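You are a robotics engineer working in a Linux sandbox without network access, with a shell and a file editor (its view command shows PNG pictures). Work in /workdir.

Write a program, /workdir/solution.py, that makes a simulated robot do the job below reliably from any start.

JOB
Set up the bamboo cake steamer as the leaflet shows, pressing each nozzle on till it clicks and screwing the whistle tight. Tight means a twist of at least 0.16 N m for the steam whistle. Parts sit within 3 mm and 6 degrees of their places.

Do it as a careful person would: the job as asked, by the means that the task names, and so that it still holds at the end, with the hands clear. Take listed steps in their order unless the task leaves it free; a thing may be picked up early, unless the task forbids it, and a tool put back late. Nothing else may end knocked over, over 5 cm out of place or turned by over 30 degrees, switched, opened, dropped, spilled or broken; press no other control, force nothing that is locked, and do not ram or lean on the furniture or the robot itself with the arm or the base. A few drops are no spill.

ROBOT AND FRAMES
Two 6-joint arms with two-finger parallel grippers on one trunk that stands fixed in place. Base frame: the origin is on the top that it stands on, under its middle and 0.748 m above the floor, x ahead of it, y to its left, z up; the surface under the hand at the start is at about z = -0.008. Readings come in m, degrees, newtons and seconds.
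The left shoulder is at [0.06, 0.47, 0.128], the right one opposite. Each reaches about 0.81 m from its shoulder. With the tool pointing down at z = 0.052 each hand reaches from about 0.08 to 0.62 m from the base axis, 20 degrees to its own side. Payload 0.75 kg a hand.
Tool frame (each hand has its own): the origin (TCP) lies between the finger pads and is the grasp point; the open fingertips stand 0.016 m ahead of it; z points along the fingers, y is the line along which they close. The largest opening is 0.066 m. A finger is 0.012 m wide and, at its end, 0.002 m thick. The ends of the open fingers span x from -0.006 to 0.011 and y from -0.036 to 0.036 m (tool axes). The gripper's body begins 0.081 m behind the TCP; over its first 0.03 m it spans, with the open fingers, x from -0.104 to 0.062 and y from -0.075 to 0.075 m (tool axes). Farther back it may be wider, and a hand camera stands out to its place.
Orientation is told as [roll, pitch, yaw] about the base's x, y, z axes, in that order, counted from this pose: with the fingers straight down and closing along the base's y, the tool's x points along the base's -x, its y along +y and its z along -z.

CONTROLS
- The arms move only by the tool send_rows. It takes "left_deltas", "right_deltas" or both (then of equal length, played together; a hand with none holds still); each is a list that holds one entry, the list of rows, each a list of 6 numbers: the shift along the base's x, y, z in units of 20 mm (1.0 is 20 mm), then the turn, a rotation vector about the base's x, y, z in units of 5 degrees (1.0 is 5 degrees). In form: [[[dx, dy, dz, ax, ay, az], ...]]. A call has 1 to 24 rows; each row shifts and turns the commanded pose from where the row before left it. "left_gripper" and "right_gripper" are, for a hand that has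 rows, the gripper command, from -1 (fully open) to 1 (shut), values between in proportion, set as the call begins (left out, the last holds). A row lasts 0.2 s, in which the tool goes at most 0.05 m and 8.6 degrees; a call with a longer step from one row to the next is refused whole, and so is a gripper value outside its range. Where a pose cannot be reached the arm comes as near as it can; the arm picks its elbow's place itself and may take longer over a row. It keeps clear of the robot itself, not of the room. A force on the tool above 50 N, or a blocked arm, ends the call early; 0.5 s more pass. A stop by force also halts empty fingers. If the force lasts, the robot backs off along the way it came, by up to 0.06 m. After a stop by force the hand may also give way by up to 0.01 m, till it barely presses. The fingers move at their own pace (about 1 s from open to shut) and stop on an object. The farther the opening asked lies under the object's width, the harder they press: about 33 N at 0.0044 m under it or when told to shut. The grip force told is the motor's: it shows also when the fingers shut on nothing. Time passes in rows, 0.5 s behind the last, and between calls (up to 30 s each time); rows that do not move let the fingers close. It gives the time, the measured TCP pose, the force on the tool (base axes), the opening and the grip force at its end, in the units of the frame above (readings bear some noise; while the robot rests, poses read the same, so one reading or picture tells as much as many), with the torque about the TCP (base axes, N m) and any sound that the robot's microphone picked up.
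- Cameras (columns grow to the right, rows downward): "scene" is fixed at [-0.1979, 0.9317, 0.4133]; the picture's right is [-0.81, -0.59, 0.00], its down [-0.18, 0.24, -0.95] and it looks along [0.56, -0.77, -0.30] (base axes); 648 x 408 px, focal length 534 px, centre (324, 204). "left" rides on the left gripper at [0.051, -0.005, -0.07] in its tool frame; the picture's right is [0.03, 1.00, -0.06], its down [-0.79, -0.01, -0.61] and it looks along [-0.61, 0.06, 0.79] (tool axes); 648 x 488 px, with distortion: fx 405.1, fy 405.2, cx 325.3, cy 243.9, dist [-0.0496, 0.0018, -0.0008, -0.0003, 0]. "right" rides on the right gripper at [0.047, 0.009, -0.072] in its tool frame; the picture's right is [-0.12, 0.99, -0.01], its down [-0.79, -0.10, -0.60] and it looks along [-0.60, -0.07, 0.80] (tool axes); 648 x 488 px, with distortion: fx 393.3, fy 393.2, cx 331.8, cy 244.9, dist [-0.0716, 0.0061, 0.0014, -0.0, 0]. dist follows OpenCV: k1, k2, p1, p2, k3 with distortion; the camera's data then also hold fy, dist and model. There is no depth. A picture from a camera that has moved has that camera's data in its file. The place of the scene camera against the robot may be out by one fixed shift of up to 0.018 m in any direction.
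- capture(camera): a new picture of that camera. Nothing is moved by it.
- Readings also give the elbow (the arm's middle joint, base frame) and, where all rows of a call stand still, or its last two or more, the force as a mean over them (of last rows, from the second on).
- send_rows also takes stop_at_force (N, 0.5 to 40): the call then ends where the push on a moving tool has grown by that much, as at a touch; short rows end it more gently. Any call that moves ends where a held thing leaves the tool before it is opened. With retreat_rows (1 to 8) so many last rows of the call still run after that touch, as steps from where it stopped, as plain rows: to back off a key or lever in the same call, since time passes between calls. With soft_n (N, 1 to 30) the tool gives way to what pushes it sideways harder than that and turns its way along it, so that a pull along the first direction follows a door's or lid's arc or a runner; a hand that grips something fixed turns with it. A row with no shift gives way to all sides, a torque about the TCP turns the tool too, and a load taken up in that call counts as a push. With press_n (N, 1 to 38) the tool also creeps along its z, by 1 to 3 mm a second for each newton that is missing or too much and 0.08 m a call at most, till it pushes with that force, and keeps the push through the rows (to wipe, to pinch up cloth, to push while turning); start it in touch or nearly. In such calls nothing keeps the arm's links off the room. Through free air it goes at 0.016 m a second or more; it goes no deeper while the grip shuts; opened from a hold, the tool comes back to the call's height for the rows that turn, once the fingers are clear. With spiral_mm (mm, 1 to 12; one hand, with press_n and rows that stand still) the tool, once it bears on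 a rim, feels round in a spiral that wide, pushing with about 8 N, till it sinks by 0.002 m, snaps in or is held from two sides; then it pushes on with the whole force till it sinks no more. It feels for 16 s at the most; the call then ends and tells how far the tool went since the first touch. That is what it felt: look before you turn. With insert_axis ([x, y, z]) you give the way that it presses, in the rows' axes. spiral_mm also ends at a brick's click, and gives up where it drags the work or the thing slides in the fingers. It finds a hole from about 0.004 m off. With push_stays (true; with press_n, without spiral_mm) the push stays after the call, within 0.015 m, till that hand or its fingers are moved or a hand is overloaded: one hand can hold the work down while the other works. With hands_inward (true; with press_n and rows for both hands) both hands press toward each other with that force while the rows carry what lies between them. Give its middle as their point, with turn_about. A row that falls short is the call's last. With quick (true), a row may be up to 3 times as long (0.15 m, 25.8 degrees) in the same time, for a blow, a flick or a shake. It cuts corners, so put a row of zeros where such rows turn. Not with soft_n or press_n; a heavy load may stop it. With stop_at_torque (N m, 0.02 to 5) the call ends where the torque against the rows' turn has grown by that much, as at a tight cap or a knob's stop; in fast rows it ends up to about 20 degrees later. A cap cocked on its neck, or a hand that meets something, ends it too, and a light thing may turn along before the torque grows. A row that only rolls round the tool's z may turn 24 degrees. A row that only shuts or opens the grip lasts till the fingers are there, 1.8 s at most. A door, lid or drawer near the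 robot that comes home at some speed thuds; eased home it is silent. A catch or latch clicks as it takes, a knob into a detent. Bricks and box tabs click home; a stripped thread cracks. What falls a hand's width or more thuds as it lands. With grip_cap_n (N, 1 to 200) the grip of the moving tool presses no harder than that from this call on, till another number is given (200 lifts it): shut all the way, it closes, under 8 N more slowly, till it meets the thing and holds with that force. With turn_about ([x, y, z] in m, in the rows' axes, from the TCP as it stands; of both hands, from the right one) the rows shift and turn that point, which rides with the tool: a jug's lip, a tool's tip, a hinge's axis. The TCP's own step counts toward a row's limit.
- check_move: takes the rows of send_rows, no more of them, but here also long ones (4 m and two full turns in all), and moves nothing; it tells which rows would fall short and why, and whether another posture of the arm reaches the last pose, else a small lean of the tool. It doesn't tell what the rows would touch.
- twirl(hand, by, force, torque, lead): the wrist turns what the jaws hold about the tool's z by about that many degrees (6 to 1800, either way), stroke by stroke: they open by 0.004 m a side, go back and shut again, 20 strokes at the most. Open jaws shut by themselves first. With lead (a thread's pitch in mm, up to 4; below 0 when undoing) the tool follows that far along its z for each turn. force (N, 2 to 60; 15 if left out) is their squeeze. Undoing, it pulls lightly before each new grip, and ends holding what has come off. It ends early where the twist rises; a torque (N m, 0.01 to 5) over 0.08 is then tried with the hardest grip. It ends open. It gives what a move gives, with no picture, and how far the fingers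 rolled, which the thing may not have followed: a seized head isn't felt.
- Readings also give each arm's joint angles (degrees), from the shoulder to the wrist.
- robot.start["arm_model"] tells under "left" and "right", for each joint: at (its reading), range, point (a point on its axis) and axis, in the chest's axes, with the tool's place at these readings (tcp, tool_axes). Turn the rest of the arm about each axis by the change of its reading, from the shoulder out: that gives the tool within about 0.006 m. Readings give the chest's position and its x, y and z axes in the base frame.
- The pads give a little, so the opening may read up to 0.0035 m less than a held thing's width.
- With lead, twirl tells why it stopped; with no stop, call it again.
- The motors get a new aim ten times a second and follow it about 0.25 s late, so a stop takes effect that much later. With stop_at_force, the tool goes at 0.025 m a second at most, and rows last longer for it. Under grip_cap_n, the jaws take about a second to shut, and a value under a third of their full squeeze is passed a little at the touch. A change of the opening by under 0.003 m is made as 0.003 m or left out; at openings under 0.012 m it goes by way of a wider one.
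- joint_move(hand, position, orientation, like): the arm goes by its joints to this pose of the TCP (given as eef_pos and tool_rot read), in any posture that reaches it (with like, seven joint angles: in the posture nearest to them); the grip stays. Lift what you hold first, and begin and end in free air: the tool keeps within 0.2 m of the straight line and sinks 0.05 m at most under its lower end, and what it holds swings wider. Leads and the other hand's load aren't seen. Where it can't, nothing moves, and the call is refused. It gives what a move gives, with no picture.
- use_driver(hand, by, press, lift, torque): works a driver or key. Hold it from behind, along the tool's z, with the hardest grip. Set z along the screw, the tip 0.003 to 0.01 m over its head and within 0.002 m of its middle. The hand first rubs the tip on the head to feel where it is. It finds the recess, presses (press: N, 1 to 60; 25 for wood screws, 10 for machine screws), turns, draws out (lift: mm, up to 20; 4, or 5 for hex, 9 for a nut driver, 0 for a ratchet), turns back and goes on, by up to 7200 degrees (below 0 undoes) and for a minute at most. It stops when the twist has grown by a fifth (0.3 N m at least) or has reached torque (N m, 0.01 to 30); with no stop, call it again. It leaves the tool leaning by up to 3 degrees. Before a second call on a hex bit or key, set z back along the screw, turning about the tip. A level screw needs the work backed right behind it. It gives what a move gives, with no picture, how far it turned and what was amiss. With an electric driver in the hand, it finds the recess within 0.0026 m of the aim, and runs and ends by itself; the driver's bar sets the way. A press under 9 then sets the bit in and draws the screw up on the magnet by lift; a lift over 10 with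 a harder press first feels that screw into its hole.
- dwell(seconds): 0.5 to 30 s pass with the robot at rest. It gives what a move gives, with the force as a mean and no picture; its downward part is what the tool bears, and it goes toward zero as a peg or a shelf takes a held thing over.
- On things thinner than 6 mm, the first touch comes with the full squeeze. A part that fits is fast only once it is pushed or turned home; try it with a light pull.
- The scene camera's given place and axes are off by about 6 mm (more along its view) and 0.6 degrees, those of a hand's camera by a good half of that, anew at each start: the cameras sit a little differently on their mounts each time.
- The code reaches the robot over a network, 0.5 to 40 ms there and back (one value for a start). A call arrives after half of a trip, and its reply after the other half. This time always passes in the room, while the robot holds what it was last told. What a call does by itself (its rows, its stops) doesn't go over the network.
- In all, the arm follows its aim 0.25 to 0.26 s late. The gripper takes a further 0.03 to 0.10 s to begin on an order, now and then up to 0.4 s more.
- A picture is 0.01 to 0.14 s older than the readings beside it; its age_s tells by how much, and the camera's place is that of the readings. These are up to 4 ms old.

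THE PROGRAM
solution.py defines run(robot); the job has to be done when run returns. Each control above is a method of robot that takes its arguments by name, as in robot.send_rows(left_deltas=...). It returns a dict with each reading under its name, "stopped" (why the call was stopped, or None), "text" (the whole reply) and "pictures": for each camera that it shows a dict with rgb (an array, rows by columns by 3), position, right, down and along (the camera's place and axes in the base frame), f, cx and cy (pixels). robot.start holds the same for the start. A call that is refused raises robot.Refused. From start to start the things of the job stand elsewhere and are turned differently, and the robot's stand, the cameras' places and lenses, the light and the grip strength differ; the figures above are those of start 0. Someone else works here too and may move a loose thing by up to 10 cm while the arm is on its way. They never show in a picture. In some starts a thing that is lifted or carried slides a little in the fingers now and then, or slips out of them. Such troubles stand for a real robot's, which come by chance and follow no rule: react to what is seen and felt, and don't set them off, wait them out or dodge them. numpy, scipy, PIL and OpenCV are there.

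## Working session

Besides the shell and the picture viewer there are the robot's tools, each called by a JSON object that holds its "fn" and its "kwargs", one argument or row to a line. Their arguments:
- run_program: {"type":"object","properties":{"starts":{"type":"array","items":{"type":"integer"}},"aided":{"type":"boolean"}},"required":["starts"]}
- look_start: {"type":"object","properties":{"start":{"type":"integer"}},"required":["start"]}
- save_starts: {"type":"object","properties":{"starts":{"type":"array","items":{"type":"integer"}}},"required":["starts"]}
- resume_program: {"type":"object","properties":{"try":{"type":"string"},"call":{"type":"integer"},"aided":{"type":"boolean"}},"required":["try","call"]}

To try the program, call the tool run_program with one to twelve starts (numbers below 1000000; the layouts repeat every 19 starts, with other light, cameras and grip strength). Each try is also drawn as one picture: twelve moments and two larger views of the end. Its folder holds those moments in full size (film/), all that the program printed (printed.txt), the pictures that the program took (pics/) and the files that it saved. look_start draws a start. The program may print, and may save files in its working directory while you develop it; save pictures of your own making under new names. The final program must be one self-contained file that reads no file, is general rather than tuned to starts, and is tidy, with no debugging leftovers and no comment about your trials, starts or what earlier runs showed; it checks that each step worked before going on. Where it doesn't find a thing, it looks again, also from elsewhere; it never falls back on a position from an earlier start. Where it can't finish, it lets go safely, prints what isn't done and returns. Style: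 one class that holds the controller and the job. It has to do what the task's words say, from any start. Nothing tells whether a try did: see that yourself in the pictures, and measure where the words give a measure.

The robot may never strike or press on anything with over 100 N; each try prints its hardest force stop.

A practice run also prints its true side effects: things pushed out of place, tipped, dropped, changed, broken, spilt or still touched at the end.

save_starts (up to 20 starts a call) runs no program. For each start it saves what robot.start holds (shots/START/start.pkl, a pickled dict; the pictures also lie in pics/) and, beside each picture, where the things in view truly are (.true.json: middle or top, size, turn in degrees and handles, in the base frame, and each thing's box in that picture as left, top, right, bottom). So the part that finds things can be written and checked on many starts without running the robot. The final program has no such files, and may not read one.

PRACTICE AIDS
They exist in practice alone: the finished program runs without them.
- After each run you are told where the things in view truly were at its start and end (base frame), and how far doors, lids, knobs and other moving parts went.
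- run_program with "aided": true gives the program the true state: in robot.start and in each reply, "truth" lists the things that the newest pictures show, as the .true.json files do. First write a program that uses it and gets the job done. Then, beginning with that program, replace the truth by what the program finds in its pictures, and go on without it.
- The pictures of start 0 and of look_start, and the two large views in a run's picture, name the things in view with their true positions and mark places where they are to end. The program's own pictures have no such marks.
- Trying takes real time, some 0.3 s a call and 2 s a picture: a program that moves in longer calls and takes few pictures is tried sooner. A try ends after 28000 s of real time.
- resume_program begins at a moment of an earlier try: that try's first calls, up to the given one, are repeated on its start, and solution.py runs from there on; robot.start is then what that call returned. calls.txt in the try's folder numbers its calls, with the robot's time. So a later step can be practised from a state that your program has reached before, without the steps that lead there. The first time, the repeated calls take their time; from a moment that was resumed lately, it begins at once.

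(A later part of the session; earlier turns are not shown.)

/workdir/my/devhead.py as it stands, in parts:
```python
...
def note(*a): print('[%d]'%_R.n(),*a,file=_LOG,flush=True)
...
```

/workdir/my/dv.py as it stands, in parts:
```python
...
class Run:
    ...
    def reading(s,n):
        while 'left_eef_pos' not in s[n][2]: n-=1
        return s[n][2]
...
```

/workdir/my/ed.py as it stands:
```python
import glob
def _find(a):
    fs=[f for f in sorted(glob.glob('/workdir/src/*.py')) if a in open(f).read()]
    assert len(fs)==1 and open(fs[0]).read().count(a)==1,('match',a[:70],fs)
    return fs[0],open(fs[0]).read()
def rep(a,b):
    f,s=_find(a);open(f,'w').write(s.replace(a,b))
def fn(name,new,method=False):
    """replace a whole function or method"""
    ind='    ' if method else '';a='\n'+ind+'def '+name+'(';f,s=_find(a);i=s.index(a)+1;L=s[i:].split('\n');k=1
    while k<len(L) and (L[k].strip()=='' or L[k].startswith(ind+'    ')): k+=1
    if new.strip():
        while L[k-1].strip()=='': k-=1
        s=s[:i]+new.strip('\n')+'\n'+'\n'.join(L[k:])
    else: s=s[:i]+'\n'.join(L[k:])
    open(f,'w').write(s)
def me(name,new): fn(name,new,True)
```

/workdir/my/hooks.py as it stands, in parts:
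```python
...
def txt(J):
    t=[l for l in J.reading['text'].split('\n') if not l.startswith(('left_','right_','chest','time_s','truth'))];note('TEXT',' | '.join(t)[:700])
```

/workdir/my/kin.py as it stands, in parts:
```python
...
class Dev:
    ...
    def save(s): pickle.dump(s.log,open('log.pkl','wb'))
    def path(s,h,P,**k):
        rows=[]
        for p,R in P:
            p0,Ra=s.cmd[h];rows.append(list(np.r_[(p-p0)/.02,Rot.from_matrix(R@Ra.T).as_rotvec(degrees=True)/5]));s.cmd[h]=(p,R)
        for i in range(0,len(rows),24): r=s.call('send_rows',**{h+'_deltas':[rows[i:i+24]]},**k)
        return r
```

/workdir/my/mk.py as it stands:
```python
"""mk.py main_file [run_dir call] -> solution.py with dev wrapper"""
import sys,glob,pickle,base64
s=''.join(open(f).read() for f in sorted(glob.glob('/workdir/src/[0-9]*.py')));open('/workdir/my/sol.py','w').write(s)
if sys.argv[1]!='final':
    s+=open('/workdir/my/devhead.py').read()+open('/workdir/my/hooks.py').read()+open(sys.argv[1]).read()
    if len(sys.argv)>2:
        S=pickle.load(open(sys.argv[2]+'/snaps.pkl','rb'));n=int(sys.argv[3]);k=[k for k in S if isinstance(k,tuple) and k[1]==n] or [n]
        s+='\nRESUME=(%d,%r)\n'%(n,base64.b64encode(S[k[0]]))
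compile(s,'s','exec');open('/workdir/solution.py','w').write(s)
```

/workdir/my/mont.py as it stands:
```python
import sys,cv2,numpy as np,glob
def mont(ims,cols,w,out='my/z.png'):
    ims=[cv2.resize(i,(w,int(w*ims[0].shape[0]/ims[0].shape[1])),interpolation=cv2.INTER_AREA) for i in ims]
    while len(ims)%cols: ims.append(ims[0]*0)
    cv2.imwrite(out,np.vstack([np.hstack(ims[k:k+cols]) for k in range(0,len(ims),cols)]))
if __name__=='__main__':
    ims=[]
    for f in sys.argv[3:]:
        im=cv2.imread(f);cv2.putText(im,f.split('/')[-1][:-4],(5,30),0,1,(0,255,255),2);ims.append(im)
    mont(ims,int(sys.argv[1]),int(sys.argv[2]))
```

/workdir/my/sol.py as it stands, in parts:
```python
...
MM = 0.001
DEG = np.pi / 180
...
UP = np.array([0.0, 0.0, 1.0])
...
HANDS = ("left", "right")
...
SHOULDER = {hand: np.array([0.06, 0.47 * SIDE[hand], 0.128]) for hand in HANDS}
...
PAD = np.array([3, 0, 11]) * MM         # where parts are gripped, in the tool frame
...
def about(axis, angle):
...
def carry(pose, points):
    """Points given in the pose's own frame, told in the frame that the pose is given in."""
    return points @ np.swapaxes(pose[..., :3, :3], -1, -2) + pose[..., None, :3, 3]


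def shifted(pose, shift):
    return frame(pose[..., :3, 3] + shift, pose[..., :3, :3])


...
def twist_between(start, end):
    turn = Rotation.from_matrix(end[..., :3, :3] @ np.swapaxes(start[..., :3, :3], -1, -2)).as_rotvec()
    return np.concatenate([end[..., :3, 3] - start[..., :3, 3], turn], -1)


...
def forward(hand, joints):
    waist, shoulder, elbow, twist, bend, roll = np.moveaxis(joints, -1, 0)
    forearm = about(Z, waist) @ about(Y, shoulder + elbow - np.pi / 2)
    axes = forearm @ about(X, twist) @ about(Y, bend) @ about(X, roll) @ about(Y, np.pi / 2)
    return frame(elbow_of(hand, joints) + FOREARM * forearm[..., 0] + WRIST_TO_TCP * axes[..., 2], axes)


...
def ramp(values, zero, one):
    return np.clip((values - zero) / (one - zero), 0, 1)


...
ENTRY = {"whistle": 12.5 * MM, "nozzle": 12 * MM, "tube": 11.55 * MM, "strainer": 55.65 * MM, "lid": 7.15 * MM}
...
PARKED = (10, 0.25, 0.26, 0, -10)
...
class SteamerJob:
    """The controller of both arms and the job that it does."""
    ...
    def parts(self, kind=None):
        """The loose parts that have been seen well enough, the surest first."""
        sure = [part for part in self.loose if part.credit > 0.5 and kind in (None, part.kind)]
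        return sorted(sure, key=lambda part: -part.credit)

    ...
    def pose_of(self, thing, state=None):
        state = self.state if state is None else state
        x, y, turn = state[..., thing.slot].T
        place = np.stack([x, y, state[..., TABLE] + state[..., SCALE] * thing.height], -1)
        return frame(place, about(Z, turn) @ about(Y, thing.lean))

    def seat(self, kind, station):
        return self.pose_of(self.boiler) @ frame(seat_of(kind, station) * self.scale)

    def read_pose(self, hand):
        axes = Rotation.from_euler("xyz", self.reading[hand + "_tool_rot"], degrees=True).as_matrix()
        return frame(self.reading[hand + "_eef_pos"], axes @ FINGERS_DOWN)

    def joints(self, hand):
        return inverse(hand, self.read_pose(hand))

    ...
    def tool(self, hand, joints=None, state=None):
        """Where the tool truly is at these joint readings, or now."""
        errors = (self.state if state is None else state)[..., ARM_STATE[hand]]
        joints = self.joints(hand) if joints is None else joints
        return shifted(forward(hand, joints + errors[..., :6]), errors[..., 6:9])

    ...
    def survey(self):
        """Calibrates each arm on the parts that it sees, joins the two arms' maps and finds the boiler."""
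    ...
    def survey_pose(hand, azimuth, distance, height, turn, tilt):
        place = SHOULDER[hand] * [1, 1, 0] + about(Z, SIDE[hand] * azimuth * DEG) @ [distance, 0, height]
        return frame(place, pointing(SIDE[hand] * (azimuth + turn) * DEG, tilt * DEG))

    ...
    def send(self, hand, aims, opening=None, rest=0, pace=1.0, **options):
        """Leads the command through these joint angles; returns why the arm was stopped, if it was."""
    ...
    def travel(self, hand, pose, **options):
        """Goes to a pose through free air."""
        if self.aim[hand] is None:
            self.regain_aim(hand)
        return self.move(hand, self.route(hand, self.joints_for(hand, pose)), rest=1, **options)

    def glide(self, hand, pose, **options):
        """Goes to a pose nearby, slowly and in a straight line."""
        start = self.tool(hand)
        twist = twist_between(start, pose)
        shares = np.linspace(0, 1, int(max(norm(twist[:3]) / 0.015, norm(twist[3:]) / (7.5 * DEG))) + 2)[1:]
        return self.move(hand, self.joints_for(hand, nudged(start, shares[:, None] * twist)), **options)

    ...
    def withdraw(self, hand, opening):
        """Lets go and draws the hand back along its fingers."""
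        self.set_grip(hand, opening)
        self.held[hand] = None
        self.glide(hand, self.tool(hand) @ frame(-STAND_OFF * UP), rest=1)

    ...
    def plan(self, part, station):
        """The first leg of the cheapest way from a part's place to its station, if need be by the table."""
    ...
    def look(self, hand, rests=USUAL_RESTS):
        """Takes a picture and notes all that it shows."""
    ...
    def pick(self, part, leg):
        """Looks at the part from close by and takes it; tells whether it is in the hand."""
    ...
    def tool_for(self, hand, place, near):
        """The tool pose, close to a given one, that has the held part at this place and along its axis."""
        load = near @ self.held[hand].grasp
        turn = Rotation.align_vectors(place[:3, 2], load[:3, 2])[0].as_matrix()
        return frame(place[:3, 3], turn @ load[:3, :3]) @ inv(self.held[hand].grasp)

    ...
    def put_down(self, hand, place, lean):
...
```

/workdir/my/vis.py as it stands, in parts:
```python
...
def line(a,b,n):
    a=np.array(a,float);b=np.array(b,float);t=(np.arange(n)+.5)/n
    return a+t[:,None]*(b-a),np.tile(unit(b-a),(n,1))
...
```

View /workdir/start0/pics/000_scene.png

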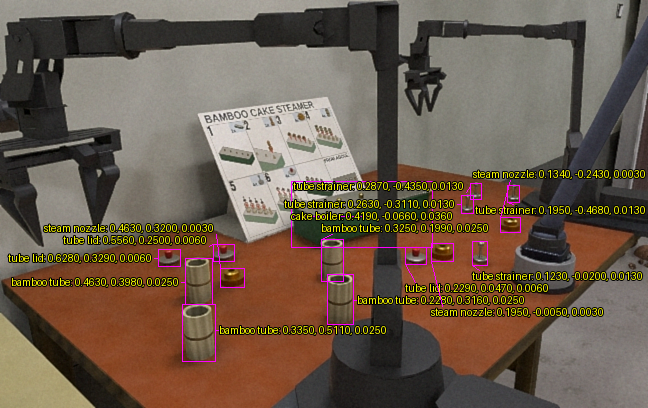

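```bash
cd /workdir && cat > my/m4.py <<'E'
def main(J):
    out=[]
    for h,d in(('right',.45),('left',.3)):
        J.travel(h,J.survey_pose(h,*PARKED))
        J.travel(h,J.survey_pose(h,-60,d,.2,0,0));a0=J.aim[h].copy()
        seq=np.r_[np.arange(0,1.01,.1),np.arange(.9,-1.01,-.1),np.arange(-.9,.61,.1),.6,.6,.6,.2,-.2,-.6,-1,-.6,-.2,.2,.6,1,0,-1,0,1,-1,1]
        for s in seq:
            J.send(h,[a0+s*DEG*np.array([.7,2,1,1,1,1])]);out.append(np.r_[(J.aim[h]-a0)/DEG,(J.joints(h)-a0)/DEG])
        J.travel(h,J.survey_pose(h,*PARKED))
    np.save('hy.npy',out)
E
python my/mk.py my/m4.py
```

```text
(no output)
```

{"fn": "run_program", "kwargs": {
  "starts": [4,8],
  "aided": true
}}

```text
start 4: the program ran to its end; ended at 114 s after 138 calls; force stops 0; side effects: none; picture: runs/012_start4/film.png
truly, at the start (base frame, m): cake boiler middle [0.404, -0.13, 0.039], turned 88.0 degrees; bamboo tube middle [0.204, -0.283, 0.028], turned -169.0 degrees; tube lid middle [0.382, -0.38, 0.009], turned 67.0 degrees; bamboo tube middle [0.201, 0.361, 0.028], turned -49.0 degrees; tube strainer middle [0.283, 0.373, 0.016], turned 164.0 degrees; tube lid middle [0.286, -0.354, 0.009], turned 172.0 degrees; bamboo tube middle [0.363, 0.183, 0.028], turned 137.0 degrees; tube strainer middle [0.279, 0.294, 0.016], turned 97.0 degrees; tube lid middle [0.485, -0.356, 0.009], turned 132.0 degrees; bamboo tube middle [0.602, -0.473, 0.028], turned -47.0 degrees; tube strainer middle [0.652, -0.321, 0.016], turned 146.0 degrees; tube lid middle [0.065, -0.321, 0.009], turned 67.0 degrees; steam nozzle middle [0.477, 0.292, 0.007], turned 161.0 degrees; steam nozzle middle [0.239, 0.134, 0.007], turned 37.0 degrees; steam nozzle middle [0.122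, 0.062, 0.007], turned -139.0 degrees; steam whistle middle [0.536, 0.369, 0.007], turned -169.0 degrees
truly, at the end (base frame, m): cake boiler middle [0.404, -0.13, 0.039], turned 88.0 degrees; bamboo tube middle [0.204, -0.283, 0.028], turned -169.0 degrees; tube strainer middle [0.26, -0.135, 0.016], turned 148.0 degrees; tube lid middle [0.382, -0.38, 0.009], turned 67.0 degrees; bamboo tube middle [0.201, 0.361, 0.028], turned -49.0 degrees; tube strainer middle [0.283, 0.373, 0.016], turned 164.0 degrees; tube lid middle [0.286, -0.354, 0.009], turned 172.0 degrees; bamboo tube middle [0.363, 0.183, 0.028], turned 137.0 degrees; tube strainer middle [0.279, 0.294, 0.016], turned 97.0 degrees; bamboo tube middle [0.602, -0.473, 0.028], turned -47.0 degrees; tube lid middle [0.065, -0.321, 0.009], turned 67.0 degrees; steam nozzle middle [0.477, 0.292, 0.007], turned 161.0 degrees; steam nozzle middle [0.348, -0.513, 0.007], turned 22.0 degrees; steam nozzle middle [0.239, 0.134, 0.007], turned 37.0 degrees; steam nozzle middle [0.122, 0.062, 0.007], turned -139.0 degrees; steam whistle middle [0.536, 0.369, 0.007], turned -169.0 degrees
calls 138 cpu 0

start 8: the program ran to its end; ended at 118 s after 138 calls; force stops 0; side effects: none; picture: runs/012_start8/film.png
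truly, at the start (base frame, m): cake boiler middle [0.394, 0.003, 0.039], turned -89.0 degrees; bamboo tube middle [0.36, 0.238, 0.027], turned 29.0 degrees; bamboo tube middle [0.566, 0.527, 0.027], turned 40.0 degrees; tube strainer middle [0.056, -0.09, 0.014], turned 112.0 degrees; tube lid middle [0.543, -0.337, 0.006], turned 25.0 degrees; bamboo tube middle [0.462, 0.394, 0.027], turned 115.0 degrees; tube strainer middle [0.199, 0.322, 0.014], turned 155.0 degrees; tube lid middle [0.22, 0.035, 0.006], turned 116.0 degrees; bamboo tube middle [0.429, 0.283, 0.027], turned -83.0 degrees; tube strainer middle [0.198, -0.332, 0.014], turned 179.0 degrees; steam nozzle middle [0.372, 0.385, 0.004], turned -108.0 degrees; steam nozzle middle [0.658, 0.374, 0.004], turned -113.0 degrees; steam nozzle middle [0.593, 0.38, 0.004], turned 3.0 degrees; steam whistle middle [0.354, -0.258, 0.004], turned 7.0 degrees; leaflet middle [0.612, 0.02, 0.121], turned -99.0 degrees
truly, at the end (base frame, m): cake boiler middle [0.394, 0.003, 0.039], turned -89.0 degrees; bamboo tube middle [0.36, 0.238, 0.027], turned 29.0 degrees; tube strainer middle [0.155, 0.104, 0.014], turned -103.0 degrees; tube lid middle [0.179, -0.082, 0.006], turned -149.0 degrees; bamboo tube middle [0.566, 0.527, 0.027], turned 40.0 degrees; tube strainer middle [0.056, -0.09, 0.014], turned 112.0 degrees; tube lid middle [0.543, -0.337, 0.006], turned 25.0 degrees; bamboo tube middle [0.462, 0.394, 0.027], turned 115.0 degrees; tube strainer middle [0.199, 0.322, 0.014], turned 155.0 degrees; tube lid middle [0.22, 0.035, 0.006], turned 116.0 degrees; bamboo tube middle [0.429, 0.283, 0.027], turned -83.0 degrees; tube strainer middle [0.198, -0.332, 0.014], turned 179.0 degrees; tube lid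 middle [0.285, -0.313, 0.006], turned -31.0 degrees; steam nozzle middle [0.372, 0.385, 0.004], turned -108.0 degrees; steam nozzle middle [0.658, 0.374, 0.004], turned -113.0 degrees; steam nozzle middle [0.593, 0.38, 0.004], turned 3.0 degrees
calls 138 cpu 0
```

```bash
cd /workdir && cat > my/hy.py <<'E'
import sys;sys.path.insert(0,'my')
from dv import *
ims=[]
for j in range(6):
    k=2.4 if j==1 else 1.3
    im=np.full((400,400,3),255,np.uint8);f=lambda a,b:(int(200+a/k*200),int(200-b/k*200))
    for g in np.arange(-2,2.1,.5): cv2.line(im,f(g,-3),f(g,3),(225,225,225));cv2.line(im,f(-3,g),f(3,g),(225,225,225))
    cv2.line(im,f(-3,-3),f(3,3),(200,200,200));c=0
    for s in(4,8):
        for H in np.split(np.load('runs/012_start%d/hy.npy'%s),2):
            col=[(255,0,0),(0,0,255),(0,160,0),(0,0,0)][c];c+=1
            P=np.array([f(a,b) for a,b in H[:,[j,6+j]]]);cv2.polylines(im,[P[:50]],False,col)
            for p in P[50:]: cv2.circle(im,tuple(map(int,p)),2,col,-1)
    cv2.putText(im,'j%d'%j,(10,20),0,.6,(0,0,0));ims.append(im)
mont(ims,3,400)
np.set_printoptions(precision=2);print(np.load('runs/012_start4/hy.npy')[:66][:,[2,6,7,8,9,10,11]][[*range(0,32,1),*range(45,66)]])
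E
python my/hy.py
```

```text
[[ 0.   -0.26  0.59  0.74  0.06  0.05  0.24]
 [ 0.1  -0.22  0.64  0.74  0.06 -0.3   0.18]
 [ 0.2  -0.11  0.71  0.73  0.06 -0.26  0.19]
 [ 0.3   0.09  0.98  0.66  0.26 -0.05  0.29]
 [ 0.4   0.08  1.19  0.68  0.26  0.21  0.29]
 [ 0.5   0.29  1.24  0.69  0.26  0.25  0.49]
 [ 0.6   0.33  1.54  0.75  0.47  0.59  0.54]
 [ 0.7   0.35  1.61  1.17  0.47  0.4   0.56]
 [ 0.8   0.42  1.78  1.28  0.67  0.32  0.53]
 [ 0.9   0.52  1.95  1.19  0.67  0.54  0.63]
 [ 1.    0.57  2.07  1.34  0.88  0.76  0.69]
 [ 0.9   0.53  2.11  1.33  0.98  0.83  0.66]
 [ 0.8   0.55  2.12  1.33  0.88  0.83  0.67]
 [ 0.7   0.54  2.08  1.31  0.88  0.88  0.66]
 [ 0.6   0.57  2.06  1.31  0.78  0.7   0.69]
 [ 0.5   0.48  2.18  0.69  0.77  0.9   0.6 ]
 [ 0.4   0.44  2.2   0.67  0.47  0.6   0.55]
 [ 0.3   0.43  2.19  0.7   0.47  0.59  0.54]
 [ 0.2   0.27  2.15  0.73  0.46  0.4   0.37]
 [ 0.1   0.23  2.16  0.65  0.16  0.37  0.33]
 [ 0.    0.13  2.13  0.44  0.16  0.21  0.23]
 [-0.1   0.06  2.17  0.32  0.16  0.09  0.16]
 [-0.2  -0.08  1.86  0.25  0.06 -0.23  0.12]
 [-0.3  -0.11  1.68  0.27 -0.04 -0.37  0.09]
 [-0.4  -0.11  1.72 -0.09 -0.34 -0.15  0.08]
 [-0.5  -0.25  1.58 -0.04 -0.34 -0.16 -0.65]
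 [-0.6  -0.25  1.36 -0.01 -0.54 -0.27 -0.65]
 [-0.7  -0.26  1.24 -0.31 -0.63 -0.26 -0.67]
 [-0.8  -0.27  1.06 -0.53 -0.82 -0.16 -0.68]
 [-0.9  -0.55  0.64 -0.48 -0.8  -0.6  -0.95]
 [-1.   -0.59  0.38 -0.48 -0.89 -0.74 -0.99]
 [-0.9  -0.56  0.45 -0.75 -0.99 -0.64 -0.96]
 [ 0.5   0.17  1.11  0.82  0.36  0.15  0.18]
 [ 0.6   0.29  1.14  1.    0.36  0.13  0.3 ]
 [ 0.6   0.32  1.14  1.02  0.36  0.11  0.33]
 [ 0.6   0.32  1.14  1.02  0.36  0.11  0.33]
 [ 0.6   0.32  1.14  1.02  0.36  0.11  0.33]
 [ 0.2   0.26  1.23  0.95  0.36  0.3   0.26]
 [-0.2   0.01  1.18  0.81 -0.24 -0.21  0.01]
 [-0.6  -0.34  1.1   0.49 -0.44 -0.61 -0.34]
 [-1.   -0.67  0.46 -0.48 -0.71 -0.6  -0.67]
 [-0.6  -0.66  0.46 -0.17 -0.71 -0.82 -0.66]
 [-0.2  -0.31  0.46 -0.1  -0.42 -0.28 -0.41]
 [ 0.2  -0.13  0.76 -0.07  0.06  0.29 -0.22]
 [ 0.6   0.12  1.68  0.26  0.57  0.74  0.53]
 [ 1.    0.57  2.27  0.72  0.69  0.88  0.89]
 [ 0.    0.04  2.23  0.77  0.36  0.18  0.35]
 [-1.   -0.56  0.29 -0.19 -0.7  -0.63 -0.96]
 [ 0.   -0.39  0.33  0.09 -0.23 -0.04 -0.39]
 [ 1.    0.29  1.95  1.35  0.88  0.77  0.82]
 [-1.   -0.5   0.27 -0.21 -0.91 -0.6  -0.51]
 [ 1.    0.55  2.34  0.58  0.68  0.96  0.77]
 [ 0.    0.36 -0.28 -0.1  -0.06  0.53  0.09]]
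```

View /workdir/my/z.png

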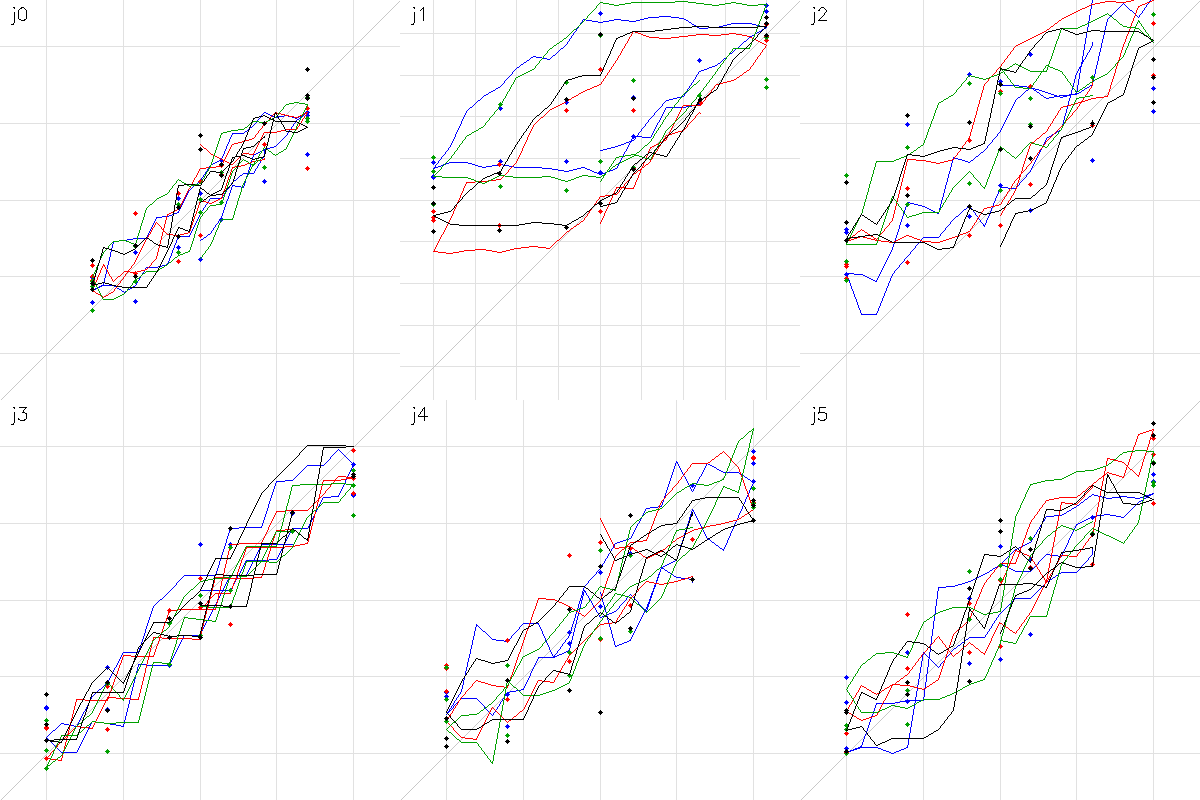

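```bash
cd /workdir && cat > my/hy2.py <<'E'
import sys;sys.path.insert(0,'my')
from dv import *
np.set_printoptions(precision=2)
for s in(4,8):
    R=Run('012_start%d'%s);J=SteamerJob(Record(start=None))
    for h in('right','left'):
        I=[i for i in range(1,len(R.log)-1) if h+'_deltas' in R[i][1] and R[i][3]['stack']==['send']]
        E=[];Q=[]
        for i in I:
            J.reading=R[i][2];a=R[i+1][3]['aim'][h];T=forward(h,a);t=twist_between(T,J.read_pose(h));A=about(Z,a[0]);E.append(np.r_[t[:3]@A*1000,t[3:]@A/DEG]);Q.append((J.joints(h)-a)/DEG)
            if s==4 and h=='right' and len(E)<34: print(E[-1].round(1),R[i][2][h+'_joint angles'],R[i][2][h+'_contact_force'],R[i][2]['time_s'])
        for E in(np.array(E),np.array(Q)):
            D=np.vstack([E[a:b]-E[a:b].mean(0) for a,b in((4,11),(21,31),(41,47))]);print(h,D.std(0))
        print(np.corrcoef(D.T)[[1,1,2,0,0],[2,4,4,3,5]])
E
python my/hy2.py
```

```text
[-1.9 -1.9 -8.6  0.1  1.4 -0.5] [59.9, 18.7, 0.0, 70.7, 0.2, 90.8, -0.2] [-2.1, -3.8, -1.2] 8.1
[-0.2 -2.4 -6.9 -0.   0.7 -0.4] [59.9, 18.7, 0.0, 70.7, 0.2, 90.5, -0.2] [-1.2, -2.5, 0.0] 8.8
[ 0.2 -2.5 -5.3 -0.1  0.4 -0.2] [60.1, 18.8, 0.0, 70.7, 0.2, 90.5, -0.2] [-0.1, 0.3, 2.4] 9.5
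[ 0.5 -1.1 -4.9 -0.   0.4 -0.1] [60.3, 19.0, 0.0, 70.7, 0.4, 90.6, 0.0] [-1.2, -2.2, 0.3] 10.2
[ 0.2 -2.1 -4.6 -0.1  0.5 -0.1] [60.3, 19.2, 0.0, 70.7, 0.4, 90.9, 0.0] [-0.6, -2.5, -0.8] 11.0
[ 0.5 -1.3 -2.9 -0.2  0.2 -0.1] [60.5, 19.3, 0.0, 70.7, 0.4, 91.0, 0.1] [0.6, -0.6, 0.2] 11.7
[-0.1 -1.2 -3.5 -0.1  0.5 -0. ] [60.5, 19.6, 0.0, 70.7, 0.6, 91.3, 0.2] [-0.7, -2.0, -1.1] 12.4
[-0.4 -1.9 -4.1 -0.2  0.4 -0. ] [60.5, 19.7, 0.0, 71.1, 0.6, 91.2, 0.2] [0.2, 1.3, 2.4] 13.1
[ 0.2 -1.5 -3.9 -0.1  0.2  0.1] [60.6, 19.9, 0.0, 71.2, 0.9, 91.1, 0.2] [-1.5, -2.3, -0.2] 13.8
[ 0.4 -1.7 -2.7 -0.2  0.1  0.2] [60.7, 20.0, 0.0, 71.2, 0.9, 91.2, 0.3] [-0.5, -0.7, 1.1] 14.5
[-0.3 -1.4 -2.3 -0.1  0.2  0.2] [60.7, 20.2, 0.0, 71.2, 1.1, 91.5, 0.3] [-2.5, -0.6, 0.2] 15.2
[-1.  -0.5 -4.7  0.1  0.7  0.1] [60.7, 20.2, 0.0, 71.2, 1.1, 91.6, 0.3] [0.5, -0.7, 1.2] 16.0
[-1.5  0.2 -6.7  0.1  1.1  0.1] [60.7, 20.2, 0.0, 71.2, 1.0, 91.6, 0.3] [0.3, -0.9, 0.1] 16.7
[-2.1  1.  -8.4  0.2  1.5  0.1] [60.7, 20.2, 0.0, 71.2, 1.0, 91.7, 0.3] [-3.3, -3.9, -2.1] 17.4
[ -2.    1.8 -10.4   0.2   1.7   0.1] [60.7, 20.2, 0.0, 71.1, 1.0, 91.5, 0.3] [-0.5, 0.1, 0.3] 18.1
[ -0.8   2.  -10.3   0.3   1.8   0. ] [60.7, 20.2, 0.0, 70.7, 0.9, 91.6, 0.2] [-1.7, -2.5, -1.4] 18.8
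[ -0.1   1.5 -12.5   0.1   1.9   0. ] [60.6, 20.2, 0.0, 70.7, 0.6, 91.3, 0.2] [0.8, 0.8, 0.0] 19.5
[ -0.7   2.3 -14.6   0.2   2.3  -0. ] [60.6, 20.2, 0.0, 70.7, 0.6, 91.3, 0.2] [-0.6, -0.2, -1.6] 20.2
[ -0.6   1.9 -16.6   0.3   2.5  -0. ] [60.5, 20.2, 0.0, 70.7, 0.6, 91.1, 0.0] [-0.4, -1.8, -1.5] 21.0
[ -0.6   1.4 -18.4   0.1   2.8  -0.1] [60.4, 20.2, 0.0, 70.6, 0.3, 91.0, 0.0] [0.1, -0.1, -1.2] 21.7
[  0.3   1.6 -19.2   0.2   2.8  -0.1] [60.3, 20.2, 0.0, 70.3, 0.3, 90.9, -0.1] [2.0, 2.6, -0.7] 22.4
[  0.7   1.9 -21.    0.3   3.   -0.1] [60.2, 20.2, 0.0, 70.3, 0.3, 90.8, -0.2] [1.1, 2.4, 0.1] 23.1
[  1.4   1.4 -20.3   0.3   2.7  -0.3] [60.1, 19.9, 0.0, 70.2, 0.2, 90.5, -0.3] [2.6, 4.8, 0.9] 23.8
[  1.2   1.7 -21.2   0.3   2.8  -0.3] [60.1, 19.8, 0.0, 70.2, 0.1, 90.4, -0.3] [-0.3, 1.0, -0.6] 24.5
[  1.4   1.5 -21.7   0.1   3.1  -0.3] [60.1, 19.8, 0.0, 69.9, -0.2, 90.5, -0.3] [-0.2, 0.6, -2.0] 25.2
[  0.7   1.3 -23.    0.2   3.4   0.3] [59.9, 19.7, 0.0, 69.9, -0.2, 90.5, -1.0] [0.8, 0.4, -2.1] 26.0
[  0.4   1.6 -23.5   0.1   3.5   0.2] [59.9, 19.5, 0.0, 69.9, -0.4, 90.5, -1.0] [-0.1, 0.2, -1.2] 26.7
[  0.9   2.  -23.2   0.1   3.5   0.2] [59.9, 19.4, 0.0, 69.6, -0.5, 90.5, -1.0] [-1.0, 0.0, -2.3] 27.4
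[  0.8   2.3 -22.8  -0.    3.6   0.2] [59.9, 19.1, 0.0, 69.5, -0.7, 90.5, -1.0] [0.1, 0.6, -1.6] 28.1
[  1.3   1.  -21.9   0.1   3.2   0.1] [59.6, 18.7, 0.0, 69.5, -0.7, 90.1, -1.3] [0.3, 1.4, -1.8] 28.8
[  1.1   1.3 -21.9   0.1   3.2   0.1] [59.6, 18.5, 0.0, 69.5, -0.8, 90.0, -1.3] [1.1, 2.3, -1.0] 29.5
[  2.    0.3 -18.9  -0.1   2.7   0.1] [59.6, 18.5, 0.0, 69.3, -0.8, 90.0, -1.3] [-1.5, -1.1, -2.4] 30.2
[  2.4  -0.6 -16.7  -0.2   2.3   0.1] [59.6, 18.5, 0.0, 69.3, -0.8, 90.1, -1.3] [1.7, 2.7, 0.1] 31.0
right [0.33 0.35 0.83 0.08 0.22 0.15]
right [0.05 0.13 0.12 0.08 0.16 0.15]
[-0.6   0.82 -0.64 -0.55  0.1 ]
left [0.41 0.44 0.39 0.1  0.14 0.16]
left [0.08 0.11 0.1  0.1  0.11 0.17]
[-0.73  0.57 -0.62 -0.35  0.29]
right [0.38 0.35 0.65 0.07 0.14 0.1 ]
right [0.06 0.08 0.1  0.07 0.09 0.12]
[-0.29  0.73 -0.6  -0.59  0.59]
left [0.46 0.49 0.61 0.12 0.11 0.1 ]
left [0.1  0.08 0.1  0.12 0.1  0.13]
[-0.33 -0.24 -0.27 -0.46  0.64]
```

```bash
cd /workdir && python - <<'E'
import sys;sys.path.insert(0,'my')
from ed import *
fn('friction','''
def friction(hand, joints):
    """By how much each joint's command must lead it: against gravity, and to either side of that."""
    reach = norm(forward(hand, joints)[:2, 3] - SHOULDER[hand][:2])
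    return (np.array([0, -0.1 - 2 * reach, -0.3, 0, -0.05, 0]) * DEG,
            np.array([0.13, 0.1 + 1.7 * reach, 0.25, 0.12, 0.16, 0.2]) * DEG)
''')
E
cat > my/m5.py <<'E'
MODE=0
def move(self, hand, goals, **options):
    joints, aims = self.joints(hand), []
    lead = self.aim[hand] - joints - friction(hand, joints)[0]
    for goal in goals:
        sag, band = friction(hand, goal);step=goal-joints;way=np.sign(step)
        if MODE==0:
            needed = way * np.where(abs(step) > 3 * DEG, band, np.maximum(way * lead, 0.7 * band))
            lead = np.where(abs(step) > 0.06 * DEG, needed, lead)
        if MODE==1: lead=np.where(abs(step)>.06*DEG,way*band,lead)
        if MODE==2: lead=lead+(way*band-lead)*ramp(abs(step),0,.3*DEG)*np.where((way*lead>0)&(abs(step)<3*DEG),.3,1)
        if MODE==3: lead=lead+(way*band-lead)*ramp(abs(step),0,1*DEG)*np.where((way*lead>0)&(abs(step)<3*DEG),0,1)
        aims.append(goal + sag + lead)
        joints = goal
    return self.send(hand, aims, **options)
SteamerJob.move=move
def main(J):
    global MODE
    out=[];rg=np.random.default_rng(int(J.reading['left_eef_pos'][0]*1e4))
    for h in HANDS: J.travel(h,J.survey_pose(h,*PARKED))
    for h in HANDS:
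        for k in range(4):
          P=J.survey_pose(h,-60,rg.uniform(.28,.52),.13,rg.uniform(-30,30),0);e=np.r_[rg.normal(0,.002,2),0]
          for MODE in range(4):
           for rest in(0,1):
            J.travel(h,shifted(P,.04*UP+e));o=[]
            for g in(16,7,4,2,0,-5):
                G=shifted(P,g*MM*UP);J.glide(h,G,rest=rest);o.append((carry(J.tool(h),PAD)-carry(G,PAD))[0]*1000@about(Z,J.joints(h)[0]))
            out.append(o)
        J.travel(h,J.survey_pose(h,*PARKED))
    np.save('hy.npy',out)
E
python my/mk.py my/m5.py
```

```text
(no output)
```

{"fn": "run_program", "kwargs": {
  "starts": [4,8],
  "aided": true
}}

```text
start 4: the program ran to its end; ended at 418 s after 454 calls; force stops 0; side effects: none; picture: runs/013_start4/film.png
truly, at the start (base frame, m): cake boiler middle [0.404, -0.13, 0.039], turned 88.0 degrees; bamboo tube middle [0.204, -0.283, 0.028], turned -169.0 degrees; tube lid middle [0.382, -0.38, 0.009], turned 67.0 degrees; bamboo tube middle [0.201, 0.361, 0.028], turned -49.0 degrees; tube strainer middle [0.283, 0.373, 0.016], turned 164.0 degrees; tube lid middle [0.286, -0.354, 0.009], turned 172.0 degrees; bamboo tube middle [0.363, 0.183, 0.028], turned 137.0 degrees; tube strainer middle [0.279, 0.294, 0.016], turned 97.0 degrees; tube lid middle [0.485, -0.356, 0.009], turned 132.0 degrees; bamboo tube middle [0.602, -0.473, 0.028], turned -47.0 degrees; tube strainer middle [0.652, -0.321, 0.016], turned 146.0 degrees; tube lid middle [0.065, -0.321, 0.009], turned 67.0 degrees; steam nozzle middle [0.477, 0.292, 0.007], turned 161.0 degrees; steam nozzle middle [0.239, 0.134, 0.007], turned 37.0 degrees; steam nozzle middle [0.122, 0.062, 0.007], turned -139.0 degrees; steam whistle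 middle [0.536, 0.369, 0.007], turned -169.0 degrees
truly, at the end (base frame, m): cake boiler middle [0.404, -0.13, 0.039], turned 88.0 degrees; bamboo tube middle [0.204, -0.283, 0.028], turned -169.0 degrees; tube strainer middle [0.26, -0.135, 0.016], turned 148.0 degrees; tube lid middle [0.382, -0.38, 0.009], turned 67.0 degrees; bamboo tube middle [0.201, 0.361, 0.028], turned -49.0 degrees; tube strainer middle [0.283, 0.373, 0.016], turned 164.0 degrees; tube lid middle [0.286, -0.354, 0.009], turned 172.0 degrees; bamboo tube middle [0.363, 0.183, 0.028], turned 137.0 degrees; tube strainer middle [0.279, 0.294, 0.016], turned 97.0 degrees; bamboo tube middle [0.602, -0.473, 0.028], turned -47.0 degrees; tube lid middle [0.065, -0.321, 0.009], turned 67.0 degrees; steam nozzle middle [0.477, 0.292, 0.007], turned 161.0 degrees; steam nozzle middle [0.348, -0.513, 0.007], turned 22.0 degrees; steam nozzle middle [0.239, 0.134, 0.007], turned 37.0 degrees; steam nozzle middle [0.122, 0.062, 0.007], turned -139.0 degrees; steam whistle middle [0.536, 0.369, 0.007], turned -169.0 degrees
calls 454 cpu 1

start 8: the program ran to its end; ended at 433 s after 454 calls; force stops 0; side effects: none; picture: runs/013_start8/film.png
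truly, at the start (base frame, m): cake boiler middle [0.394, 0.003, 0.039], turned -89.0 degrees; bamboo tube middle [0.36, 0.238, 0.027], turned 29.0 degrees; bamboo tube middle [0.566, 0.527, 0.027], turned 40.0 degrees; tube strainer middle [0.056, -0.09, 0.014], turned 112.0 degrees; tube lid middle [0.543, -0.337, 0.006], turned 25.0 degrees; bamboo tube middle [0.462, 0.394, 0.027], turned 115.0 degrees; tube strainer middle [0.199, 0.322, 0.014], turned 155.0 degrees; tube lid middle [0.22, 0.035, 0.006], turned 116.0 degrees; bamboo tube middle [0.429, 0.283, 0.027], turned -83.0 degrees; tube strainer middle [0.198, -0.332, 0.014], turned 179.0 degrees; steam nozzle middle [0.372, 0.385, 0.004], turned -108.0 degrees; steam nozzle middle [0.658, 0.374, 0.004], turned -113.0 degrees; steam nozzle middle [0.593, 0.38, 0.004], turned 3.0 degrees; steam whistle middle [0.354, -0.258, 0.004], turned 7.0 degrees; leaflet middle [0.612, 0.02, 0.121], turned -99.0 degrees
truly, at the end (base frame, m): cake boiler middle [0.394, 0.003, 0.039], turned -89.0 degrees; bamboo tube middle [0.36, 0.238, 0.027], turned 29.0 degrees; tube strainer middle [0.155, 0.104, 0.014], turned -103.0 degrees; tube lid middle [0.179, -0.082, 0.006], turned -149.0 degrees; bamboo tube middle [0.566, 0.527, 0.027], turned 40.0 degrees; tube strainer middle [0.056, -0.09, 0.014], turned 112.0 degrees; tube lid middle [0.543, -0.337, 0.006], turned 25.0 degrees; bamboo tube middle [0.462, 0.394, 0.027], turned 115.0 degrees; tube strainer middle [0.199, 0.322, 0.014], turned 155.0 degrees; tube lid middle [0.22, 0.035, 0.006], turned 116.0 degrees; bamboo tube middle [0.429, 0.283, 0.027], turned -83.0 degrees; tube strainer middle [0.198, -0.332, 0.014], turned 179.0 degrees; tube lid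 middle [0.285, -0.313, 0.006], turned -31.0 degrees; steam nozzle middle [0.372, 0.385, 0.004], turned -108.0 degrees; steam nozzle middle [0.658, 0.374, 0.004], turned -113.0 degrees; steam nozzle middle [0.593, 0.38, 0.004], turned 3.0 degrees
calls 454 cpu 1
```

```bash
cd /workdir && python - <<'E'
import numpy as np
np.set_printoptions(precision=2,suppress=True,linewidth=200)
H=np.concatenate([np.load('runs/013_start%d/hy.npy'%s).reshape(-1,4,2,6,3) for s in(4,8)])
for m in range(4):
  for r in(0,1): print(m,r,*np.sqrt((H[:,m,r]**2).mean(0)).T,H[:,m,r,1:].mean((0,1)))
E
```

```text
0 0 [0.89 0.5  0.49 0.58 0.59 0.75] [0.88 0.72 0.6  0.58 0.63 0.67] [1.94 0.56 1.16 1.46 1.06 1.29] [ 0.04  0.12 -0.27]
0 1 [0.88 0.75 0.59 0.65 0.58 0.4 ] [0.79 0.47 0.72 0.58 0.45 0.87] [3.06 1.25 0.63 1.1  0.76 0.74] [ 0.05  0.07 -0.21]
1 0 [1.22 0.82 0.5  0.66 0.67 0.64] [1.21 0.61 0.56 0.43 0.47 0.63] [1.57 1.73 1.3  1.26 1.08 1.24] [ 0.26 -0.08  0.79]
1 1 [0.79 0.88 0.81 0.68 0.72 0.68] [0.74 0.72 0.93 0.71 0.6  0.52] [1.8  1.2  1.21 1.52 1.48 1.4 ] [0.46 0.24 0.64]
2 0 [0.9  0.45 0.56 0.58 0.55 0.55] [0.93 0.4  0.65 0.65 0.38 0.67] [1.78 1.48 1.3  1.16 1.32 1.  ] [ 0.05 -0.02 -0.02]
2 1 [0.97 0.56 0.39 0.39 0.56 0.57] [0.91 0.65 0.68 0.64 0.52 0.51] [1.78 1.69 1.03 0.65 1.08 1.27] [0.03 0.05 0.19]
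3 0 [1.   0.67 0.48 0.42 0.5  0.71] [1.01 0.51 0.66 0.6  0.55 0.57] [3.79 2.26 1.32 1.04 0.7  2.05] [0.06 0.06 0.48]
3 1 [1.25 0.59 0.48 0.43 0.7  0.79] [0.91 0.53 0.38 0.57 0.43 0.4 ] [3.07 2.36 1.18 1.34 1.21 1.47] [0.02 0.06 0.33]
```

```bash
cd /workdir && python - <<'E'
import sys;sys.path.insert(0,'my')
from ed import *
me('move','''
    def move(self, hand, goals, **options):
        """Goes through these joint readings, with the command leading by what gravity and friction take."""
        if self.aim[hand] is None:
            return self.send(hand, goals, **options)
        joints, aims = self.joints(hand), []
        lead = self.aim[hand] - joints - friction(hand, joints)[0]
        for goal in goals:
            (sag, band), step = friction(hand, goal), goal - joints
            going_on = (step * lead > 0) & (abs(step) < 3 * DEG)
            lead = lead + (np.sign(step) * band - lead) * ramp(abs(step), 0, 0.3 * DEG) * np.where(going_on, 0.3, 1)
            aims.append(goal + sag + lead)
            joints = goal
        return self.send(hand, aims, **options)
''')
E
cat > my/m6.py <<'E'
def fetch(J,kind,st):
    for _ in range(5):
        part=min(J.parts(kind),key=lambda p:norm(J.pose_of(p)[:3,3]-J.seat(kind,st)[:3,3]));leg=J.plan(part,st)
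        if not J.pick(part,leg): note('pick failed');continue
        J.look(leg.hand)
        if leg.by_way_of: J.put_down(leg.hand,leg.by_way_of.place,leg.by_way_of.lean)
        else: return leg.hand
def main(J):
    J.survey()
    for kind,st in(('nozzle',0),('nozzle',1),('tube',0),('strainer',0),('lid',0)):
        h=fetch(J,kind,st);E=ENTRY[kind]*J.scale;hold=J.held[h]
        costs,tools=J.reach(h,shifted(J.seat(kind,st),E*UP),[hold],J.stacks[st])
        J.travel(h,shifted(tools[0],.04*UP));J.glide(h,shifted(tools[0],.02*UP),rest=1);J.look(h)
        pose=J.tool_for(h,J.seat(kind,st),tools[0]);note('goal',carry(pose,PAD)*1000)
        for z in(8,2.5): J.glide(h,shifted(pose,(E+z*MM)*UP))
        J.look(h)
        end=.018 if kind=='strainer' else -.001
        for z in np.linspace(E,end,4)[1:]:
            J.glide(h,shifted(pose,z*UP),rest=2)
            if J.reading[h+'_contact_force'][2]>14: break
        if kind=='nozzle':
            J.look(h);J.send(h,[],rest=10,press_n=34,insert_axis=[0,0,-1]);txt(J);J.look(h)
        J.withdraw(h,hold.width+(5 if kind=='strainer' else 10)*MM);J.stacks[st].append(kind);J.look(h)
    h=fetch(J,'whistle',4);J.look(h)
E
python my/mk.py my/m6.py
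```

```text
(no output)
```

{"fn": "run_program", "kwargs": {
  "starts": [8],
  "aided": true
}}

```text
start 8: the program ran to its end; ended at 273 s after 196 calls; force stops 0; side effects: none; picture: runs/014_start8/film.png
truly, at the start (base frame, m): cake boiler middle [0.394, 0.003, 0.039], turned -89.0 degrees; bamboo tube middle [0.36, 0.238, 0.027], turned 29.0 degrees; bamboo tube middle [0.566, 0.527, 0.027], turned 40.0 degrees; tube strainer middle [0.056, -0.09, 0.014], turned 112.0 degrees; tube lid middle [0.543, -0.337, 0.006], turned 25.0 degrees; bamboo tube middle [0.462, 0.394, 0.027], turned 115.0 degrees; tube strainer middle [0.199, 0.322, 0.014], turned 155.0 degrees; tube lid middle [0.22, 0.035, 0.006], turned 116.0 degrees; bamboo tube middle [0.429, 0.283, 0.027], turned -83.0 degrees; tube strainer middle [0.198, -0.332, 0.014], turned 179.0 degrees; steam nozzle middle [0.372, 0.385, 0.004], turned -108.0 degrees; steam nozzle middle [0.658, 0.374, 0.004], turned -113.0 degrees; steam nozzle middle [0.593, 0.38, 0.004], turned 3.0 degrees; steam whistle middle [0.354, -0.258, 0.004], turned 7.0 degrees; leaflet middle [0.612, 0.02, 0.121], turned -99.0 degrees
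truly, at the end (base frame, m): cake boiler middle [0.395, 0.004, 0.039], turned -89.0 degrees; bamboo tube middle [0.33, 0.312, 0.027], turned 28.0 degrees; tube lid middle [0.179, -0.082, 0.006], turned -149.0 degrees; bamboo tube middle [0.566, 0.527, 0.027], turned 40.0 degrees; tube strainer middle [0.056, -0.09, 0.014], turned 112.0 degrees; tube lid middle [0.543, -0.337, 0.006], turned 25.0 degrees; bamboo tube middle [0.462, 0.394, 0.027], turned 115.0 degrees; tube strainer middle [0.199, 0.322, 0.014], turned 155.0 degrees; tube lid middle [0.393, 0.132, 0.16], turned 146.0 degrees; bamboo tube middle [0.393, 0.132, 0.117], turned -98.0 degrees; tube strainer middle [0.198, -0.332, 0.014], turned 179.0 degrees; tube lid middle [0.285, -0.313, 0.006], turned -31.0 degrees; steam nozzle middle [0.393, 0.133, 0.081], turned -139.0 degrees; steam nozzle middle [0.658, 0.374, 0.004], turned -113.0 degrees; steam nozzle middle [0.593, 0.38, 0.004], turned 3.0 degrees; steam nozzle middle [0.394, 0.064, 0.081], turned -175.0 degrees
Traceback (most recent call last):
  File "solution.py", line 1255, in run
    try: main(J)
         ~~~~^^^
  File "solution.py", line 1309, in main
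    h=fetch(J,'whistle',4);J.look(h)
  File "solution.py", line 1288, in fetch
    part=min(J.parts(kind),key=lambda p:norm(J.pose_of(p)[:3,3]-J.seat(kind,st)[:3,3]));leg=J.plan(part,st)
ValueError: min() iterable argument is empty

calls 196 cpu 64
```

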